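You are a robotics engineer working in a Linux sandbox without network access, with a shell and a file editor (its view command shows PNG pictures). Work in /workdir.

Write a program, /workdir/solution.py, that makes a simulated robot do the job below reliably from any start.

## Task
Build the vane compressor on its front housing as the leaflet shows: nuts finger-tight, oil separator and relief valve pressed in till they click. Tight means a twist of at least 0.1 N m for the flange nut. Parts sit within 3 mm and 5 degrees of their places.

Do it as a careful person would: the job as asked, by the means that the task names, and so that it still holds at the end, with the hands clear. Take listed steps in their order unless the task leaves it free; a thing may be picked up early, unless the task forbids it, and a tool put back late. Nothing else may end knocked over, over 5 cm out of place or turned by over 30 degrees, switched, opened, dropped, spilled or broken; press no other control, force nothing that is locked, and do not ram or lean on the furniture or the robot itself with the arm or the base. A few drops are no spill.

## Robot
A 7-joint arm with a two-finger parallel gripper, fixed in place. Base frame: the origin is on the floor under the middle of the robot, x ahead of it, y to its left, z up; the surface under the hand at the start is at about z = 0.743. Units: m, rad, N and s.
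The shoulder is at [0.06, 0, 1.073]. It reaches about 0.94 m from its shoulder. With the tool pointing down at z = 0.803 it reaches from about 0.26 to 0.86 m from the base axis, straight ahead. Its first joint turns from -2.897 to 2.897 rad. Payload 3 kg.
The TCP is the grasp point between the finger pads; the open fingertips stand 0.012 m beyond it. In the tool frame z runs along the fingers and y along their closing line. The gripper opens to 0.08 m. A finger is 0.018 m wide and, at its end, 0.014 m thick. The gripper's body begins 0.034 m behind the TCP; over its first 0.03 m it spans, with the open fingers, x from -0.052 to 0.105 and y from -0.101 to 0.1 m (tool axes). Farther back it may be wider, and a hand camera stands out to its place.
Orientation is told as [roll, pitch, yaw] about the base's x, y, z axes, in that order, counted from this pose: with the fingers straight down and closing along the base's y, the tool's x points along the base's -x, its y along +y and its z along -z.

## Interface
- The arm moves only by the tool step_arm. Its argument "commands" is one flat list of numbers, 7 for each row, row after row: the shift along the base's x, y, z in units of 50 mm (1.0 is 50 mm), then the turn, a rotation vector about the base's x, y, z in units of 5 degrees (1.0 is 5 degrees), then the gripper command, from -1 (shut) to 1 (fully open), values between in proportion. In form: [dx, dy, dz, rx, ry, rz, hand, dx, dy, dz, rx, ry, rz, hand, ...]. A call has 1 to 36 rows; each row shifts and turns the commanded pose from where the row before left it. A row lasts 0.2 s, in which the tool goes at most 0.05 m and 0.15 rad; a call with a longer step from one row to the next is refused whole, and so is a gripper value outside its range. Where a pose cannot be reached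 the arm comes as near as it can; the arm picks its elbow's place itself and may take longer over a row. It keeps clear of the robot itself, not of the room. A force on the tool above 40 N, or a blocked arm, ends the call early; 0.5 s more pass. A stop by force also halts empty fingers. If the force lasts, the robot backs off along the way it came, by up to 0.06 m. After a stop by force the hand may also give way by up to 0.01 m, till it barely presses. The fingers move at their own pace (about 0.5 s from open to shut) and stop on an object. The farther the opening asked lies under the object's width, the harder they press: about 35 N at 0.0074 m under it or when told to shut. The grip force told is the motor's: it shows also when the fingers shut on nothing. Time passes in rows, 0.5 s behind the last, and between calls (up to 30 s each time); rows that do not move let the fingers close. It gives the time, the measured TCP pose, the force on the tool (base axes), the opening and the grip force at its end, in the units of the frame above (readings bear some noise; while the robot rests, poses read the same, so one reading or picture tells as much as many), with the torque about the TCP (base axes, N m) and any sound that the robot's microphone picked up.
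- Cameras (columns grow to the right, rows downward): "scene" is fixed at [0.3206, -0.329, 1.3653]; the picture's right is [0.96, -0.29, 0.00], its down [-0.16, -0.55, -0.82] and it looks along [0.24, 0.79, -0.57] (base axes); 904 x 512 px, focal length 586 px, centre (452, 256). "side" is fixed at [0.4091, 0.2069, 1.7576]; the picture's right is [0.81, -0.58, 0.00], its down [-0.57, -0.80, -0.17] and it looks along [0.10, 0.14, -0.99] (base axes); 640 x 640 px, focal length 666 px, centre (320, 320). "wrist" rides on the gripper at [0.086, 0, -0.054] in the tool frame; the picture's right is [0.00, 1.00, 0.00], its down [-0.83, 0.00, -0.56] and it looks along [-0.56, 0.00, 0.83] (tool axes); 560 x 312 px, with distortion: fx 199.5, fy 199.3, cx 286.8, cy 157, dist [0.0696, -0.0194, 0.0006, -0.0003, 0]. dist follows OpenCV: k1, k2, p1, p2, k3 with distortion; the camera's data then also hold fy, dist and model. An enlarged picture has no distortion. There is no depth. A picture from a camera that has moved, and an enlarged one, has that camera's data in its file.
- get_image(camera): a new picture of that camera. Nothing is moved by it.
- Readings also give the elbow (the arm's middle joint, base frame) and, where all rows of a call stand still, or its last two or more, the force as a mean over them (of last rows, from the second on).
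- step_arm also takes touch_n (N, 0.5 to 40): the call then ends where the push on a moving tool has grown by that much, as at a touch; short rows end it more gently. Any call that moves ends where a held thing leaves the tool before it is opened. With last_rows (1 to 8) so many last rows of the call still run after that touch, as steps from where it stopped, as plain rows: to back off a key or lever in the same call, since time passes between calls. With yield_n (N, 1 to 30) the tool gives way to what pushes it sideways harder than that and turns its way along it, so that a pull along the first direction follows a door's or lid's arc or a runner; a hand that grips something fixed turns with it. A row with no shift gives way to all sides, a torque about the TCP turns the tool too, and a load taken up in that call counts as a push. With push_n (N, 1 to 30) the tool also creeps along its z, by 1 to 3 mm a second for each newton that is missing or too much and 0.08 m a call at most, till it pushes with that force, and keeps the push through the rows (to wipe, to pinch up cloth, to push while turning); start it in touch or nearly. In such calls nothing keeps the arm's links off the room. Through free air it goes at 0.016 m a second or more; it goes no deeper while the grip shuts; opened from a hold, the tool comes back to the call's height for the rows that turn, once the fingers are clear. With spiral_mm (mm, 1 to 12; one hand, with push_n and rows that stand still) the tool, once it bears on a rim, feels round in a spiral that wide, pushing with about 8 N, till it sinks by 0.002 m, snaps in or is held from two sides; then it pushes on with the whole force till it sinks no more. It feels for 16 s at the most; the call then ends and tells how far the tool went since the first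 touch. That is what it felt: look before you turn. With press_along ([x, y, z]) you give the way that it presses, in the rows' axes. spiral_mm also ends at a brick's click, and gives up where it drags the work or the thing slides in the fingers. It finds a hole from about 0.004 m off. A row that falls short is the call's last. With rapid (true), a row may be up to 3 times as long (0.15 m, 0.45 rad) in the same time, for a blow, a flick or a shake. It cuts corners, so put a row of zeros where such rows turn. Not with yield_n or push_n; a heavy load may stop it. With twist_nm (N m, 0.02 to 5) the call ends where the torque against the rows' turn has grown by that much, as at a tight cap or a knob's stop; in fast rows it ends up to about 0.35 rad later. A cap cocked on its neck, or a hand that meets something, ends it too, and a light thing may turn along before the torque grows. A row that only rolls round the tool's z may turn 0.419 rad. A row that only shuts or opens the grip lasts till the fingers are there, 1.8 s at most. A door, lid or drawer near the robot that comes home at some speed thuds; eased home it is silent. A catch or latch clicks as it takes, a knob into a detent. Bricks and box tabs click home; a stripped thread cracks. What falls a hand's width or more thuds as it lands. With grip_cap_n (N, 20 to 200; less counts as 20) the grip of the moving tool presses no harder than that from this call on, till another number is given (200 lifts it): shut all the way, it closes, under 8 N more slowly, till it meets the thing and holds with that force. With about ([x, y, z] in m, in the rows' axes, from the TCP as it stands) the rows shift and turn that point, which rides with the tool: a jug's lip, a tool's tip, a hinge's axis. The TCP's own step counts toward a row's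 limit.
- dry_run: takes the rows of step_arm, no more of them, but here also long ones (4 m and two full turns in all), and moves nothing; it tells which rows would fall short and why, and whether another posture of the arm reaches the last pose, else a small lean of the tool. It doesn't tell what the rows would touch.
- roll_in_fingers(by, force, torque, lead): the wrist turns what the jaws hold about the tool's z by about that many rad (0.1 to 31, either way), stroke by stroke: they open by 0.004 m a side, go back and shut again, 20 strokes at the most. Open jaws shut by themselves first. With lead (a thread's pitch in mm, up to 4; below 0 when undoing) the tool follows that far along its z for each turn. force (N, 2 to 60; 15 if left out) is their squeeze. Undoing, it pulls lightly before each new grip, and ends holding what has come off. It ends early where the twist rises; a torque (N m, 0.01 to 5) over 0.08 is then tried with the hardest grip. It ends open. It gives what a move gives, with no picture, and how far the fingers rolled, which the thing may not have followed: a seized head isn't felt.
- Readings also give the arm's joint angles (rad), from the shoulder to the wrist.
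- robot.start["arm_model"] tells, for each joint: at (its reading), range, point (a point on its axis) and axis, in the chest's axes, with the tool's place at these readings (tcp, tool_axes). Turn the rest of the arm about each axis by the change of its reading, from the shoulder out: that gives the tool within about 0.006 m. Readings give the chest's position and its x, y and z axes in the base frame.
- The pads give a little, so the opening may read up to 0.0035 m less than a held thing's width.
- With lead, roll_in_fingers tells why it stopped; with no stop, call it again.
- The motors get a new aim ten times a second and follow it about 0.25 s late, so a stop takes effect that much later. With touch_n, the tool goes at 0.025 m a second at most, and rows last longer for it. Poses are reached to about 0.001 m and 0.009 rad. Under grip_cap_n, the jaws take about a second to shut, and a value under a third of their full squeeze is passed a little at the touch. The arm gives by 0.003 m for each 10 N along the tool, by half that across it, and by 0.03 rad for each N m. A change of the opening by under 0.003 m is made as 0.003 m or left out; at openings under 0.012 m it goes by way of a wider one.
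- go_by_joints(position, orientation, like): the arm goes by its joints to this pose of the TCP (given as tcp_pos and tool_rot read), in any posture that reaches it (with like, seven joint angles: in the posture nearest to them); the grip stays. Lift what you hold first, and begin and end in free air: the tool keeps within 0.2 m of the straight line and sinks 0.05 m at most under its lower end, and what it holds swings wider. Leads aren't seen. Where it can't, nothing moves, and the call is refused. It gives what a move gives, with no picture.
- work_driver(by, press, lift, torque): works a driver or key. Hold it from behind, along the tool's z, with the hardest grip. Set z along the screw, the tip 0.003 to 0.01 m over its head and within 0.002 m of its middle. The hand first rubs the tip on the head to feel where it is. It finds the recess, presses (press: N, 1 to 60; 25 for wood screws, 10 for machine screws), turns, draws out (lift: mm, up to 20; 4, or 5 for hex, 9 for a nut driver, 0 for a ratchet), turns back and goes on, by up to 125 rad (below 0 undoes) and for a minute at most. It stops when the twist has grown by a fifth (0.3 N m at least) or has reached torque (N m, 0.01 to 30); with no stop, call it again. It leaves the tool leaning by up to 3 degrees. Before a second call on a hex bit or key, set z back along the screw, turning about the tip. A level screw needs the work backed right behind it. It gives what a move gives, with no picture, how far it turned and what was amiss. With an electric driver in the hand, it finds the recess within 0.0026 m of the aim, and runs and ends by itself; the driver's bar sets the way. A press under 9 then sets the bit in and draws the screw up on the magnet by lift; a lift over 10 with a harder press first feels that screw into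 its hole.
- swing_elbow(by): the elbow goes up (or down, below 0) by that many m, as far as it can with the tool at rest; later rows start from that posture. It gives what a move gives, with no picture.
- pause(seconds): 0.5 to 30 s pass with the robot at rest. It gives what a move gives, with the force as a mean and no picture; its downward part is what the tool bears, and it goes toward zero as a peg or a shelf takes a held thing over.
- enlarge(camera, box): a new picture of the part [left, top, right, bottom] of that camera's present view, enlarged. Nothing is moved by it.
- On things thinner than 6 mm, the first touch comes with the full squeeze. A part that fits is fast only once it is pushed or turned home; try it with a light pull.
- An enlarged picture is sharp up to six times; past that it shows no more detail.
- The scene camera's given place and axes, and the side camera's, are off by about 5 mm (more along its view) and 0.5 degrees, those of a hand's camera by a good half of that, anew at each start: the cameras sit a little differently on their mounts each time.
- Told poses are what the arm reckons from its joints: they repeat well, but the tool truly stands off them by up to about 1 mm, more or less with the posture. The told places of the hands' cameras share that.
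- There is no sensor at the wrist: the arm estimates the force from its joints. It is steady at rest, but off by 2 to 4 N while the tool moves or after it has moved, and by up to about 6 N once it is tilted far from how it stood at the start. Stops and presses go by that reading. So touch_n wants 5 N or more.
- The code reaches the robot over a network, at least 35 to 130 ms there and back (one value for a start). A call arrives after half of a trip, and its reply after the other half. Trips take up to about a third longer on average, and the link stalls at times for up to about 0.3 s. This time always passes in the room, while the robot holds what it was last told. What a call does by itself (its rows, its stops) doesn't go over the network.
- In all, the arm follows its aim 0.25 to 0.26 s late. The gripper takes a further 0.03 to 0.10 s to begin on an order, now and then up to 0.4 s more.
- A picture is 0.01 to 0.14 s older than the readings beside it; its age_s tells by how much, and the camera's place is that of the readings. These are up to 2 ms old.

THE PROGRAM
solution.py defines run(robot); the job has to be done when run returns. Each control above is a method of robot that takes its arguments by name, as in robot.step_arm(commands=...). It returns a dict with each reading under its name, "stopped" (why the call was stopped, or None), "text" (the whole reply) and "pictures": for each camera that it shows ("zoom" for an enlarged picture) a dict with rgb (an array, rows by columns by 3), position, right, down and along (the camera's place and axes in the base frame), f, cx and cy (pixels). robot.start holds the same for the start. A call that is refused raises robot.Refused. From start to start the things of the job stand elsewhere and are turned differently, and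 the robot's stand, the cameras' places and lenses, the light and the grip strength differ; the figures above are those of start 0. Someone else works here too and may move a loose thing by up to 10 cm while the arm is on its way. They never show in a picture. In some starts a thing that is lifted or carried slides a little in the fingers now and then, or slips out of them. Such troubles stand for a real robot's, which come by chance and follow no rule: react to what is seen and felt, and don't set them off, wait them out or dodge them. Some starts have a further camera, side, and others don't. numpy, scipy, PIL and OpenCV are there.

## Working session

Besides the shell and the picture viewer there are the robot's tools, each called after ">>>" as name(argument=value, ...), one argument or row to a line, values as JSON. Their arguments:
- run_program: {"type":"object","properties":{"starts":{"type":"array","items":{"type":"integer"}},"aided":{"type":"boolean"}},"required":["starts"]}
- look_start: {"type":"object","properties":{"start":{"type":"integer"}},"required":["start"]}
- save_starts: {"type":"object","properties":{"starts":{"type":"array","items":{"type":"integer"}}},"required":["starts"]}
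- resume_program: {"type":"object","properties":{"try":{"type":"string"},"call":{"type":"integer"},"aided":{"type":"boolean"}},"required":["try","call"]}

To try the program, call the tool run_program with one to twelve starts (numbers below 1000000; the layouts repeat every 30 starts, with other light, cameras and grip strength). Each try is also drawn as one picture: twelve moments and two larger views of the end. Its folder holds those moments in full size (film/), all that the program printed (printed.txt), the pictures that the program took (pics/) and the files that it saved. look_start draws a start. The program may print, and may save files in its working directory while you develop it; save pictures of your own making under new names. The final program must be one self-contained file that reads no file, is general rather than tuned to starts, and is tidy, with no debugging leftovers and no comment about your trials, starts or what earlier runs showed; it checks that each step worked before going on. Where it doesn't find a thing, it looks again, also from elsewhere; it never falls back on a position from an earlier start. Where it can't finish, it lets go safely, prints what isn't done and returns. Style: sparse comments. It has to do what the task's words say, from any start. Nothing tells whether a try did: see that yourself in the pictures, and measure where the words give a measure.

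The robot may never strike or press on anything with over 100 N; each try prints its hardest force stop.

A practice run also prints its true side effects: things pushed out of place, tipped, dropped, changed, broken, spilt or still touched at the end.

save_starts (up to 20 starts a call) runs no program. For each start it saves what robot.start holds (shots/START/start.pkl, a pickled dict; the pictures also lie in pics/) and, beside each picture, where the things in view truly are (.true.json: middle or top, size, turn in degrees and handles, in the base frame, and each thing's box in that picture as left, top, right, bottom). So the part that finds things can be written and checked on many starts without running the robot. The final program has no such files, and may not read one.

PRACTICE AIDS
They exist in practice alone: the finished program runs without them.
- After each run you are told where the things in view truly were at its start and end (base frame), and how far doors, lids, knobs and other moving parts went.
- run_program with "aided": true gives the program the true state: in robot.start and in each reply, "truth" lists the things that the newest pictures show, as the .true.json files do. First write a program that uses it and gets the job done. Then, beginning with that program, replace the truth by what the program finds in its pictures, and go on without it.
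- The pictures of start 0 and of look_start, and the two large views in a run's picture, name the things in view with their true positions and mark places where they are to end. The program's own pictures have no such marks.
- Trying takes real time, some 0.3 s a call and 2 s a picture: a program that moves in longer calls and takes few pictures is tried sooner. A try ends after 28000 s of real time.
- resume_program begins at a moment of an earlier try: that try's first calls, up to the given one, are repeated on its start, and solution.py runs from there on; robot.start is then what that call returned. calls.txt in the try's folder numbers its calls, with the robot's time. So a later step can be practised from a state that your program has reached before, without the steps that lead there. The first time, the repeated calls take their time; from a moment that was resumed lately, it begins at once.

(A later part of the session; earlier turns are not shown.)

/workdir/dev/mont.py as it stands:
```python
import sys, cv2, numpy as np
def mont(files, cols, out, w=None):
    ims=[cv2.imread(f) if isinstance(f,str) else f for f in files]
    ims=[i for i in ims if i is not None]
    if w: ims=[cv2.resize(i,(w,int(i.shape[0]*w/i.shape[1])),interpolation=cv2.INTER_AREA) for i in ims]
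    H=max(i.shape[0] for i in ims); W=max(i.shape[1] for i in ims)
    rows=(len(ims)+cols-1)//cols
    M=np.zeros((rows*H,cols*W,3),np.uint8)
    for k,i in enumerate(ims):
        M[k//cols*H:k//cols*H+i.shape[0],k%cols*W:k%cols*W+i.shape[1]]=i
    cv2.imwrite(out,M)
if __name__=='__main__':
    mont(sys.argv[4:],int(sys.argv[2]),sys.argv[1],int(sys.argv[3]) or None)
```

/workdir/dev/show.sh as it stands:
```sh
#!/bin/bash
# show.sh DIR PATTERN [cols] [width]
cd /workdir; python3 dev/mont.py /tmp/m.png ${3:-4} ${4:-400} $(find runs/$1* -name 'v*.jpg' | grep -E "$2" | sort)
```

```bash
cd /workdir; python3 dev/brief.py 023 620
```

```text
## 023_start12

0 bearing @148s#77: {drag [-24.62 -4.34 0. ] 80 (-67.3,103.5,-31.2) yaw -90.1 tilt 17.8 0.91} {on top [ 0.08 -2.04 -0.88] [-0.4 0.6 4.5]} {dragged [-21.92 9.86 -3.28] [0.2 0.8 1.9] None} !THE FINGERS CANNOT GET AT THE NEEDLE BEARING v001 cf0.8(-44.5,95.5,-62.0)t0.0 cf0.76(-44.6,95.5,-62.0)t0.0 {drag [-44.32 -7.8 0. ] 80 (-91.1,88.7,-25.7) yaw -81.1 tilt 18.2 0.68} {on top [ 2.36 -1.86 -3.03] [-0.5 2.1 2.5]} {dragged [-36.24 20.84 -3.23] [ 0.5 -0.2 3.5] None} !THE FINGERS CANNOT GET AT THE NEEDLE BEARING {off course [ 3.06 -1.88 0.91] [-0. -0. 0.]} v004 cf0.8(-86.6,86.8,-62.0)t0.0 cf0.69(-86.8,86.9,-62.0)t0.0 {dra
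1 cylinder @400s#189: plan0.6 chk0.67 v020 in61.5/61.4 g0.69/0.0
2 rotor @440s#207: plan0.15 chk0.7 v023 in0.4/40.0 eased0.5 in-0.0/40.0 eased-1.2 !STOPPED IN ROW 2: IT SANK AND BEARS AGAIN, OR IS HELD FROM TWO SIDES; THE COMMANDED POSE IS NOW THE MEASURED O felt39.1 g0.7/0.0
3 vane @504s#239: plan1.36 chk0.66 v027 in16.6/15.0 pr0.6 g0.72/0.0 idx73
4 vane @561s#269: plan1.41 chk0.71 v030 in16.7/15.0 pr0.6 g0.64/0.0 idx73
5 vane @603s#297: plan1.42 chk0.7 v033 in8.1/7.0 pr0.6 g0.7/0.0 idx72
6 vane @645s#327: plan0.9 chk0.7 v036 in8.1/7.0 pr1.0 g0.68/0.0 idx73
7 vane @690s#356: plan1.74 chk0.71 v039 in16.0/15.0 pr1.0 g0.65/0.0 idx74
8 sleeve @730s#386: plan0.61 chk0.77 v042 in16.0/15.0 g0.31/0.0 g0.48/0.0
9 sleeve @757s#409: plan0.35 chk0.68 v046 in15.6/15.0 g0.57/0.0
10 plate @783s#425: plan2.06/lean30 chk0.63 v049 in26.4/26.0 g0.78/0.0
11 bearing @815s#449: plan0.45 chk0.79 v052 in1.1/2.5 g0.62/14.3 pr0.6 g0.64/0.0
12 nut @927s#479: plan0.59 chk0.76 v056 in-0.1/1.5 turn-2.0/13.6 g0.59/0.0
13 nut @1040s#524: plan0.81 chk0.76 v059 in-0.6/1.5 turn-2.0/13.6 g0.52/0.0
14 nut @1159s#569: plan0.59 chk0.78 v062 in0.3/1.5 turn-2.0/13.6 g0.64/0.0
15 nut @1292s#617: plan0.5 chk0.73 v065 in-0.9/1.5 turn-2.0/13.6 g0.55/0.0 g0.58/0.0 turn-5.4/13.6 g0.53/0.0 g0.54/0.0 turn-5.4/13.6 g0.54/0.0 g0.61/0.0 turn-5.4/13.6 g0.62/0.0 g0.51/0.0 turn-5.4/13.6 g0.57/0.0
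16 valve @1509s#708: plan0.9/lean10 chk0.67/1.2mm v076 hand0.47(0.0,-0.4,0.6)0.0deg in0.5/8.0 eased1.3 {heard snap} g0.59/0.0 pr-0.2 g0.68/0.0
17 separator @1666s#749: plan1.41/lean30 chk0.76 v080 in7.0/8.0 {heard snap} g0.7/0.0 pr0.2 g0.74/0.0 !THE COMPRESSOR IS BUILT. {END 1789s}
## 023_start4

0 bearing @133s#74: plan1.26 chk0.78 v001 in2.0/2.5 g0.56/13.7 pr0.1 g0.67/0.0
1 cylinder @189s#104: plan0.61 chk0.84 v005 in55.5/61.4 g0.75/0.0
2 rotor @226s#122: plan0.2 chk0.76 v008 in0.0/40.0 eased39.4 g0.75/0.0
3 vane @279s#158: plan1.26 chk0.68 v011 in16.0/15.0 pr0.8 g0.53/0.0 idx71
4 vane @333s#188: plan1.35 chk0.75 v014 in15.1/15.0 pr1.5 g0.53/0.0 idx74
5 vane @385s#216: plan1.36 chk0.78 v017 in15.2/15.0 pr1.4 g0.44/0.0 idx76
6 vane @443s#247: plan1.36 chk0.78 v020 in16.3/15.0 pr0.8 g0.65/0.0 idx73
7 vane @493s#274: plan1.35/lean10 chk0.8/1.2mm v023 in15.8/15.0 pr0.7 g0.64/0.0 idx76
8 sleeve @549s#302: plan0.42 chk0.81 v027 in15.4/15.0 g0.56/0.0
9 sleeve @572s#318: plan0.39 chk0.83 v030 in15.8/15.0 g0.34/0.0 g0.53/0.0
10 plate @600s#338: plan0.42 chk0.82 v034 in26.4/26.0 g0.75/0.0
11 bearing @625s#353: plan0.46 chk0.82 v037 in0.6/2.5 eased0.7 in0.6/2.5 eased0.7 !STOPPED IN ROW 2: IT SANK AND BEARS AGAIN, OR IS HELD FROM TWO SIDES; THE COMMANDED POSE IS NOW THE MEASURED O felt2.7 g0.62/12.6 pr0.5 g0.7/0.0
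12 nut @785s#393: plan0.54 chk0.79 v042 hand0.53(0.0,0.2,-2.3)0.0deg in-0.8/1.5 turn-2.0/13.8 g0.64/0.0
13 nut @895s#437: plan0.51 chk0.78 v045 in-0.4/1.5 turn-1.8/13.0 turn-2.0/13.8 g0.62/0.0
14 nut @1010s#484: plan0.51 chk0.82 v048 in-0.8/1.5 turn-2.0/13.8 g0.66/0.0
15 nut @1116s#530: plan0.89*Spot/lean10 chk0.78 v051 in0.3/0.0 v053 cf0.76(-175.5,-149.8,-62.0)t0.0 cf0.69(-175.5,-149.8,-62.0)t0.0 plan0.48 chk0.79 v056 in-0.7/1.5 turn-2.0/13.8 g0.68/0.0 g0.66/0.0 turn-5.2/13.2 g0.69/0.0 g0.56/0.0 turn-5.2/13.0 g0.64/0.0 g0.64/0.0 turn-5.2/13.2 g0.66/0.0 g0.61/0.0 turn-5.2/13.2 g0.56/0.0
16 valve @1336s#635: plan0.45 chk0.75/1.1mm v067 in1.8/8.0 {heard snap} g0.74/0.0 pr-0.0 g0.72/0.0
17 separator @1446s#666: plan0.21 chk0.77 v071 in6.7/8.0 {heard snap} g0.78/0.0 pr0.1 g0.74/0.0 !THE COMPRESSOR IS BUILT. {END 1540s}
## 023_start5

0 bearing @150s#78: {drag [24.4 -5.45 0. ] 80 (5.0,142.8,-20.8) yaw -70.0 tilt 26.1 0.92} {off course [ 0.98 -2.85 0.2 ] [0. 0. 0.]} {on top [ 0.68 0.35 -3.1 ] [-0.3 2.9 1.4]} {dragged [ 0.18 -23.35 -3. ] [-0.9 2.3 2.9] None} !THE FINGERS CANNOT GET AT THE NEEDLE BEARING v001 cf0.78(-15.2,123.5,-62.0)t0.0 cf0.66(-15.2,123.2,-62.0)t0.0 {drag [ 68.32 -15.26 0. ] 80 (31.0,130.2,-24.1) yaw -81.2 tilt 19.7 0.95} {on top [-0.04 -0.75 -2.53] [-0.1 1.6 4.1]} {dragged [ -0.74 -69.15 -2.33] [-1. 4.6 3.9] None} !THE FINGERS CANNOT GET AT THE NEEDLE BEARING v004 cf0.77(52.1,107.8,-62.0)t0.0 cf0.65(52.3,107.4,-62.0)t0.0 plan3
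1 cylinder @339s#151: plan0.8 chk0.74 v011 in61.6/61.4 g0.64/0.0
2 rotor @377s#167: plan0.16 chk0.67 v014 in0.2/40.0 eased0.2 in0.4/40.0 eased1.1 felt40.1 g0.64/0.0
3 vane @463s#199: plan1.28 {off course [-1.2 0.57 -4.26] [-0. -0. -0.]} chk0.68 v018 in15.5/15.0 pr0.9 g0.72/0.0 idx72
4 vane @522s#230: plan1.4 chk0.68 v021 in7.6/7.0 pr1.2 g0.68/0.0 idx72
5 vane @576s#260: plan1.36 chk0.66/1.1mm v024 in16.1/15.0 pr0.6 g0.73/0.0 idx72
6 vane @616s#286: plan1.36 chk0.68/1.1mm v027 in15.9/15.0 pr1.4 g0.66/0.0 idx73
7 vane @662s#314: plan0.86 chk0.61/7.4mm v030 in7.7/7.0 pr1.0 g0.68/0.0 idx74
8 sleeve @702s#342: plan1.3/lean20 chk0.73 v033 in15.6/15.0 g0.51/0.0
9 sleeve @733s#365: plan2.46/lean20 chk0.72 v036 in15.8/15.0 g0.5/0.0
10 plate @763s#386: plan0.52 chk0.71 v039 in26.3/26.0 g0.61/0.0
11 bearing @798s#406: plan0.45 chk0.74 v042 in0.6/2.5 eased1.1 g0.51/14.1 pr0.3 g0.63/0.0
12 nut @934s#440: plan0.48 chk0.74 v046 in-2.4/1.5 turn-4.0/13.0 turn-4.2/13.9 g0.54/0.0
13 nut @1060s#494: plan0.5 chk0.75 v049 in-0.3/1.5 turn-1.8/13.0 turn-2.0/13.9 g0.52/0.0
14 nut @1176s#536: plan0.51 chk0.7 v052 in-0.0/1.5 turn-2.0/13.7 g0.54/0.0
15 nut @1305s#580: plan0.95*Spot/lean10 chk0.71 v055 hand0.47(0.0,-0.0,0.0)0.0deg in0.4/0.0 v057 cf0.68(-50.4,-269.3,-62.0)t0.0 cf0.71(-50.4,-269.4,-62.0)t0.0 plan0.47 chk0.76 v060 hand0.49(0.0,0.5,-0.3)0.0deg in-0.4/1.5 turn-2.0/13.9 g0.58/0.0 g0.48/0.0 turn-5.2/13.3 g0.52/0.0 g0.42/0.0 turn-5.2/13.4 g0.51/0.0 g0.46/0.0 turn-5.2/13.4 g0.54/0.0 g0.47/0.0 turn-5.2/13.4 g0.48/0.0
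16 valve @1531s#687: plan0.49 chk0.66 v071 hand0.50(0.0,0.5,-0.1)0.0deg in1.6/8.0 {heard snap} g0.6/0.0 pr-0.1 g0.6/0.0
17 separator @1643s#717: plan0.23 chk0.7 v075 in6.8/8.0 {heard snap} g0.61/0.0 pr-0.1 g0.62/0.0 !THE COMPRESSOR IS BUILT. {END 1756s}
```

```bash
cd /workdir && python3 dev/brief.py 023 2500 | grep '^0 bearing' | cut -c600- ; grep -B8 -A3 "passed its limit" runs/023_start12/printed.txt | cut -c1-170; grep -A8 "===== vane 7" runs/023_start5/printed.txt | cut -c1-170; dev/show.sh 023_start5 'v0(27|30|31)' 3 560
```

```text
,86.9,-62.0)t0.0 {drag [-16.07 19.15 0. ] 0 (-85.8,92.6,-28.3) yaw 178.7 tilt 26.1 0.33} {on top [-0.18 0.88 -2.57] [-1.4 -0.9 6.2]} {dragged [-0.18 25.58 -2.67] [-0.2 -2.2 4.3] None} !THE FINGERS CANNOT GET AT THE NEEDLE BEARING v007 cf0.02(41.5,73.3,-50.0)t90.0 cf0.79(-102.6,107.1,-62.0)t0.0 cf0.71(-102.7,107.2,-62.0)t0.0 plan2.8*Spot/lean20 chk0.64 v011 in0.1/0.0 v013 cf0.72(-149.8,-270.0,-62.0)t0.0 cf0.7(-149.8,-269.9,-62.0)t0.0 plan1.34 chk0.79 v016 in1.0/2.5 g0.57/14.2 pr0.3 g0.64/0.0

07.4,-62.0)t0.0 plan3.45/lean10 chk0.8 v007 in1.4/1.7 g0.58/14.0 pr0.0 g0.55/0.0
[662s #314] ===== vane 7 565.5
[662s #314] plan 0.86 Seat True part (177.6,-149.0,-57.0) yaw 88.9 tilt 0.0 grasp (3.8,0.0,30.5) yaw 0.0 tilt 0.0 18 lean 0 strain 0
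[665s #316]   recheck 0.61 [-7.42  0.22 -0.  ] 2.0
        < v030_recheck
[668s #320]   settled 1 [ 0.1   0.29 -0.16] [-0.44  0.1  -0.39]
[669s #321]   gripped 4.1 29.8 [-0.6  0.3  0.3]
[679s #324]   drift slotted rotor [0.68 0.83 0.82] [-0.57 -0.7   0.  ] 2.9 yaw 66
        < v031_hover
[682s #326]   settled 1 [0.24 0.03 0.56] [ 0.19 -0.07 -0.51]
```

View /tmp/m.png

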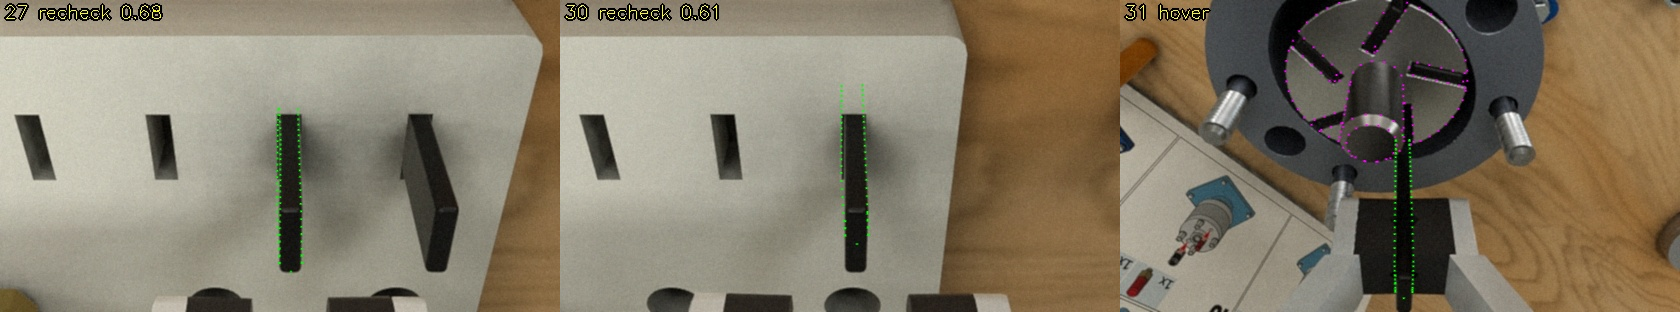

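```bash
cd /workdir && ls && wc -l src/*.py && cat src/a_core.py src/b_parts.py
```

```text
__pycache__
dev
pics
runs
shots
solution.py
src
start0
   90 src/a_core.py
  265 src/b_parts.py
  330 src/c_vision.py
  229 src/d_arm.py
  121 src/e_bench.py
  279 src/f_survey.py
  210 src/g_plan.py
  459 src/h_job.py
 1983 total
"""Builds the vane compressor. Lengths are in mm, poses are 4x4 matrices in the base frame."""
import itertools
from collections import namedtuple
from contextlib import suppress
from functools import cache, cached_property

import cv2
import numpy as np
from scipy.spatial import cKDTree
from scipy.spatial.transform import Rotation

DEG = np.pi / 180
EX, EY, EZ = np.eye(3)
norm = np.linalg.norm


def unit(v):
    return v / (norm(v, axis=-1, keepdims=True) + 1e-12)


def shift(x=0.0, y=0.0, z=0.0):
    pose = np.eye(4)
    pose[:3, 3] = x, y, z
    return pose


def turn(vector):
    pose = np.eye(4)
    pose[:3, :3] = cv2.Rodrigues(np.asarray(vector, float))[0]
    return pose


def spin(angle):
    return turn(EZ * angle)


def placed(pose, point):
    pose = pose.copy()
    pose[:3, 3] = point
    return pose


def inv(pose):
    back = np.eye(4)
    back[:3, :3] = pose[:3, :3].T
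    back[:3, 3] = -pose[:3, 3] @ pose[:3, :3]
    return back


def apply(pose, points):
    return np.asarray(points) @ pose[:3, :3].T + pose[:3, 3]


def between(a, b):
    """Rotation vector that turns pose a into pose b."""
    return Rotation.from_matrix(b[:3, :3] @ a[:3, :3].T).as_rotvec()


def swing(a, b):
    """Shortest rotation vector that takes direction a to direction b."""
    axis = np.cross(a, b)
    return unit(axis) * np.arctan2(norm(axis), np.dot(a, b))


def heading(v):
    return np.arctan2(v[1], v[0])


def polar(radius, angle):
    return np.array([radius * np.cos(angle), radius * np.sin(angle), 0.0])


def wrap(angle):
    return (angle + np.pi) % (2 * np.pi) - np.pi


def ramp(x, zero, one):
    return np.clip((x - zero) / (one - zero), 0, 1)


def lattice(*axes):
    return np.stack(np.meshgrid(*axes, indexing='ij'), -1).reshape(-1, len(axes))


def tilt(pose):
    return np.arccos(np.clip(pose[2, 2], -1, 1))


def about(point, rotation):
    return shift(*point) @ turn(rotation) @ shift(*-point)


# ---------------------------------------------------------------- shapes

STEEL, BLACK, RED, BRASS, BLUE, PALE, WOOD, UNPAINTED = range(8)
STUDS = [polar(41, a * DEG) for a in (55, 125, 220, 320)]
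FACE_HEIGHT = 62.0
STUD_TOP = 61.4


def line_edge(a, b, step, radius=0.0, weight=1.0):
    """Edge samples as rows of point, tangent, rounding radius and weight."""
    a, b = np.array(a, float), np.array(b, float)
    n = max(1, round(norm(b - a) / step))
    points = a + (np.arange(n)[:, None] + 0.5) / n * (b - a)
    return np.hstack([points, np.tile([*unit(b - a), radius, weight], (n, 1))])


class Lathe:
    """Body of revolution; the profile lists (radius, z) from the bottom up."""

    def __init__(self, profile, paint=STEEL, at=np.eye(4), stretch=1.0, weight=1.0):
        self.r, self.z = np.array(profile, float).T
        self.paint, self.at, self.stretch, self.weight = paint, at, stretch, weight
        wide = self.r.max() * stretch
        self.corners = lattice([-wide, wide], [-wide, wide], self.z[[0, -1]])

    def distance(self, x, y, z):
        side = np.hypot(x / self.stretch, y) - np.interp(z, self.z, self.r)
        return np.maximum(side, np.maximum(self.z[0] - z, z - self.z[-1]))

    def edges(self, step):
        for r, z in zip(self.r, self.z):
            a = np.linspace(0, 2 * np.pi, max(14, int(2 * np.pi * r / step)), endpoint=False)
            c, s, o = np.cos(a), np.sin(a), np.zeros_like(a)
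            tangent = unit(np.c_[-s * self.stretch, c, o])
            yield np.c_[r * c * self.stretch, r * s, o + z, tangent, o, o + 1]
        for k in np.flatnonzero(np.diff(self.r) == 0):
            if self.stretch == 1:
                yield line_edge(EZ * self.z[k], EZ * self.z[k + 1], step, self.r[k])


class Box:
    def __init__(self, low, high, paint=STEEL, at=np.eye(4), radius=0.0, weight=1.0):
        self.half = np.subtract(high, low) / 2 - radius
        self.at = at @ shift(*np.add(low, high) / 2)
        self.paint, self.radius, self.weight = paint, radius, weight
        self.corners = lattice(*[[-1, 1]] * 3) * (self.half + radius)

    def distance(self, *xyz):
        q = [abs(v) - h for v, h in zip(xyz, self.half)]
        outside = np.sqrt(sum(np.maximum(v, 0) ** 2 for v in q))
        return outside + np.minimum(np.maximum.reduce(q), 0) - self.radius

    def edges(self, step):
        for a, b in itertools.combinations(lattice(*[[-1, 1]] * 3), 2):
            if (a != b).sum() == 1:
                yield line_edge(a * self.half, b * self.half, step, self.radius)


class Hexagon:
    def __init__(self, flats, low, high, paint=STEEL, at=np.eye(4), weight=1.0):
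        self.half, self.low, self.high = flats / 2, low, high
        self.paint, self.at, self.weight = paint, at, weight
        self.ring = [polar(self.half / np.cos(30 * DEG), k * 60 * DEG) for k in range(7)]
        self.corners = np.array([p + EZ * z for p in self.ring for z in (low, high)])

    def distance(self, x, y, z):
        side = np.maximum(abs(y), abs(y) / 2 + abs(x) * np.cos(30 * DEG)) - self.half
        return np.maximum(side, np.maximum(self.low - z, z - self.high))

    def edges(self, step):
        for a, b in zip(self.ring, self.ring[1:]):
            yield line_edge(a + EZ * self.low, a + EZ * self.high, step * 2)
            for z in (self.low, self.high):
                yield line_edge(a + EZ * z, b + EZ * z, step)


class ArcMark:
    """One of the two black ports on the housing's face."""
    paint, weight, half = BLACK, 2.0, 15.7 * DEG
    corners = lattice([26, 33], [-9, 9], [-1, 0.3])

    def __init__(self, angle):
        self.at = spin(angle)

    def distance(self, x, y, z):
        return np.maximum.reduce([abs(np.hypot(x, y) - 30) - 2.85, (abs(np.arctan2(y, x)) - self.half) * 30,
                                  z - 0.3, -1 - z])

    def edges(self, step):
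        rim = [polar(r, a * self.half) + 0.3 * EZ for r, way in ((27.15, 1), (32.85, -1))
               for a in np.linspace(-way, way, 7)]
        return [line_edge(a, b, step / 2) for a, b in zip(rim, rim[1:] + rim[:1])]


class Shape:
    """Solids less holes. fold: turns about z that look alike (0: any); two_way: either end may be up."""

    def __init__(self, name, solids, holes=(), fold=1, two_way=False):
        self.name, self.solids, self.holes = name, list(solids), list(holes)
        self.fold, self.two_way = fold, two_way
        corners = np.vstack([apply(s.at, s.corners) for s in self.solids])
        self.low, self.high = corners.min(0), corners.max(0)
        self.middle = (self.low + self.high) / 2
        self.size = (self.high - self.low).max()
        self.radius = norm(self.high - self.low) / 2
        self.aspects = {}

    @staticmethod
    def distances(bodies, points):
        return [b.distance(*np.moveaxis(apply(inv(b.at), points), -1, 0)) for b in bodies]

    def distance(self, points):
        solid = np.minimum.reduce(self.distances(self.solids, points))
        return np.maximum.reduce([solid] + [-d for d in self.distances(self.holes, points)])

    @cached_property
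    def edges(self):
        rows = []
        for body in self.solids + self.holes:
            for e in body.edges(self.size ** 0.75 / 9):
                if body.weight and not (body in self.holes and e[0, 6]):
                    rows.append(np.c_[apply(body.at, e[:, :3]), e[:, 3:6] @ body.at[:3, :3].T,
                                      e[:, 6], e[:, 7] * body.weight])
        rows = np.vstack(rows)
        return np.vstack([rows, rows[rows[:, 6] > 0] * [1, 1, 1, 1, 1, 1, -1, 1]])

    @cached_property
    def skin(self):
        """Surface samples in random order, as rows of point, normal and paint."""
        step = np.clip(self.size / 80, 0.9, 4.0)
        points = lattice(*[np.arange(a - step / 3, b + step, step) for a, b in zip(self.low, self.high)])
        points = np.vstack([c[abs(self.distance(c)) < step / 2] for c in np.array_split(points, 20)])
        normals = unit(np.column_stack([self.distance(points + e) - self.distance(points - e)
                                        for e in np.eye(3) * 0.02]))
        points -= normals * self.distance(points)[:, None]
        bodies = self.solids + [hole for hole in self.holes if hole.paint == UNPAINTED]
        paints = np.array([b.paint for b in bodies])[np.abs(self.distances(bodies, points)).argmin(0)]
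        return np.random.default_rng(0).permutation(np.c_[points, normals, paints])

    @cached_property
    def paint(self):
        return np.bincount(self.skin[:, 6].astype(int))[:UNPAINTED].argmax()

    @cached_property
    def feelers(self):
        points = np.vstack([self.edges[:, :3], self.skin[:500, :3]] + [apply(s.at, s.corners) for s in self.solids])
        return points[abs(self.distance(points)) < 0.3]

    def nearest(self, points, limit):
        points = points[((points > self.low - limit) & (points < self.high + limit)).all(1)]
        return min(self.distance(points).min(), limit) if len(points) else limit

    def lowest(self, pose):
        return (self.feelers @ pose[2, :3]).min() + pose[2, 3]

    def hides(self, points, eye):
        """Which points this shape hides from the eye, all in its own frame."""
        rays = unit(eye - points)
        mid = ((self.middle - points) * rays).sum(1)
        half = np.sqrt(np.maximum(self.radius ** 2 - ((self.middle - points) ** 2).sum(1) + mid ** 2, 0))
        near, far = np.maximum(mid - half, 0), np.minimum(mid + half, norm(eye - points, axis=1))
        hidden = far > near
        if hidden.any():
            steps = near[hidden, None] + (far - near)[hidden, None] * np.linspace(0, 1, 28) ** 1.7
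            probes = points[hidden, None] + rays[hidden, None] * steps[..., None]
            hidden[hidden] = self.distance(probes.reshape(-1, 3)).reshape(steps.shape).min(1) < -0.12
        return hidden

    def aspect(self, eye):
        """Edge and skin samples that show from about this eye."""
        ray = eye - self.middle
        key = (*np.round(unit(ray) * 16), round(np.log(norm(ray)) * 5))
        if key not in self.aspects:
            points = outline(self.edges, eye)
            real = abs(self.distance(points)) < 0.1
            edges = self.edges[real][~self.hides(points[real], eye)]
            skin = self.skin[:700]
            skin = skin[((unit(eye - skin[:, :3]) * skin[:, 3:6]).sum(1) > 0.3) & (skin[:, 6] != UNPAINTED)]
            self.aspects[key] = edges, skin[~self.hides(skin[:, :3], eye)]
        return self.aspects[key]

    def twins(self, count=24):
        """Poses in which the shape covers itself."""
        n = self.fold or count
        poses = [spin(2 * np.pi * k / n) for k in range(n)]
        if self.two_way:
            poses += [p @ shift(z=self.high[2]) @ turn(EY * np.pi) for p in poses]
        return poses


def outline(edges, eye):
    """Moves the samples of rounded edges to where the eye sees their rim."""
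    return edges[:, :3] + edges[:, 6:7] * unit(np.cross(edges[:, 3:6], eye - edges[:, :3]))


def rod(radius, low, high, paint=STEEL, where=(0, 0), **more):
    return Lathe([(radius, low), (radius, high)], paint, shift(*where), **more)


SLEEVE_HOLES = [(0, 39.6), (0, -39.6)]
SEPARATOR_PORT, VALVE_PORT = (0, 34), (0, -35)
SLOT_PITCH = 72 * DEG
LEAFLET_LEAN = 27 * DEG
TRAY_TOP = 18.0

HOUSING = Shape(
    'front housing',
    [rod(50, -15.6, 0), rod(30, -52, -15.6, BLUE, weight=0), ArcMark(20 * DEG), ArcMark(200 * DEG),
     Box((-69.5, -64.5, -62), (69.5, 64.5, -52), BLUE, weight=0.3)]
    + [rod(3.62, 0, 46.7, UNPAINTED, p) for p in STUDS]
    + [Lathe([(4, 46.7), (4, STUD_TOP - 1), (3.2, STUD_TOP)], STEEL, shift(*p), weight=0.5) for p in STUDS]
    + [rod(7, -52, -46, STEEL, p, weight=0) for p in lattice([-59, 59], [-54, 54])],
    [rod(12.15, -15.5, 0.01)])
BEARING = Shape(
    'needle bearing', [Lathe([(11.1, 0), (12, 0.9), (12, 14.6), (11.1, 15.5)])],
    [Lathe([(8.95, -0.01), (8.25, 0.7), (8.25, 14.8), (8.95, 15.51)])], fold=0, two_way=True)
CYLINDER = Shape(
    'oval cylinder', [rod(49.9, 0, 40)],
    [rod(28, -0.01, 40.01, stretch=1.25)] + [rod(4.5, -0.01, 40.01, where=p) for p in STUDS]
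    + [rod(6.85, -0.01, 40.01, where=p) for p in SLEEVE_HOLES], two_way=True)
ROTOR = Shape(
    'slotted rotor',
    [rod(7, 0, 14, BLACK), rod(8, 14, 38), rod(27.4, 38, 77.5), Lathe([(8, 77.5), (8, 102.2), (6.2, 104)])],
    [Box((8, 5.7, 37.99), (30, 10.3, 77.51), at=spin(k * SLOT_PITCH), weight=2) for k in range(5)], fold=5)
VANE = Shape('vane', [Box((-8, -2, 0), (8, 2, 39.4), BLACK, radius=0.9)], fold=2, two_way=True)
SLEEVE = Shape(
    'valve sleeve', [Lathe([(5.5, 0), (6.5, 1), (6.5, 38.4), (5.5, 39.4)], BRASS)],
    [rod(4.75, -0.01, 39.41, UNPAINTED)], fold=0, two_way=True)
PLATE = Shape(
    'end plate', [rod(50, 0, 14), rod(18, 14, 25.5)],
    [rod(12.25, 10, 25.51), rod(9, -0.01, 10.01, weight=0), rod(5.8, -0.01, 14.01, where=SEPARATOR_PORT),
     rod(4.25, -0.01, 14.01, where=VALVE_PORT)] + [rod(4.5, -0.01, 14.01, where=p) for p in STUDS])
NUT = Shape('flange nut', [rod(8.5, 0, 2.3), Hexagon(12.9, 2.3, 18)], [rod(4.4, -0.01, 18.01)], fold=6)
VALVE = Shape(
    'relief valve',
    [rod(4, 0, 8, UNPAINTED), Hexagon(14, 8, 18, UNPAINTED, spin(30 * DEG), weight=0.5),
     Lathe([(7, 18), (7, 36.5), (5.5, 38)], RED)], fold=6)
SEPARATOR = Shape(
    'oil separator',
    [rod(5.5, 0, 8, UNPAINTED), rod(11, 8, 16, BLACK), rod(11, 16, 23, UNPAINTED),
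     Lathe([(11, 23), (11, 41.5), (8.5, 44)], BLACK)], fold=0)
RACKED = {VANE: [(-57, 26 * k, 5) for k in range(-2, 3)], VALVE: [(-7, -44, 10)], SEPARATOR: [(55, -43.5, 10)]}
TRAY = Shape(
    'tray', [Box((-83, -72.6, 0), (113, 73.7, TRAY_TOP), PALE), rod(16.8, TRAY_TOP, 42, BLACK, (67.2, 30.8))],
    [rod(6.75, 5, TRAY_TOP + 0.01, where=(-7, y)) for y in (8.55, 52.55)]
    + [Box((-9.7, -3.5, -1), (9.7, 3.5, 14), at=shift(*p), weight=0) for p in RACKED[VANE]]
    + [rod(7, 9, TRAY_TOP + 1, where=p[:2], weight=0) for p in RACKED[VALVE] + RACKED[SEPARATOR]])
LEAFLET = Shape('leaflet', [Box((-210, 0, 0), (210, 3, 297), PALE, turn(-EX * LEAFLET_LEAN))])

FINGERTIP = 12.5
FINGER = Shape('finger', [
    Box((-8.8, 0, -5.5), (8.8, 14.2, FINGERTIP)), Box((-10.5, 4, -36), (10.5, 26, -23)),
    Box((-10, -7, -21), (10, 0, 0), at=shift(0, 14.2, -5.5) @ turn(EX * 34 * DEG))])
HAND = Shape('hand', [
    Box((-19.5, -101, -62), (19.5, 101, -34), radius=4), Box((-29, -103, -104), (29, 103, -54), radius=10),
    Box((-52, -21, -100), (-25, 21, -52)), Box((-32, -95, -150), (32, 0, -104)), rod(50, -270, -104),
    Box((-13, -14, -13), (13, 14, 13), at=shift(87, 0, -58) @ turn(-EY * 34 * DEG)),
    Box((-70, -7, -8), (0, 7, 8), at=shift(87, 0, -60) @ turn(-EY * 28 * DEG))])
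FOREARM = Shape('forearm', [Box((-52, -85, -52), (300, 85, 52), radius=48)])


def fingers(tool, gap):
    return [(FINGER, tool @ spin(side) @ shift(y=gap / 2)) for side in (0, np.pi)]
```

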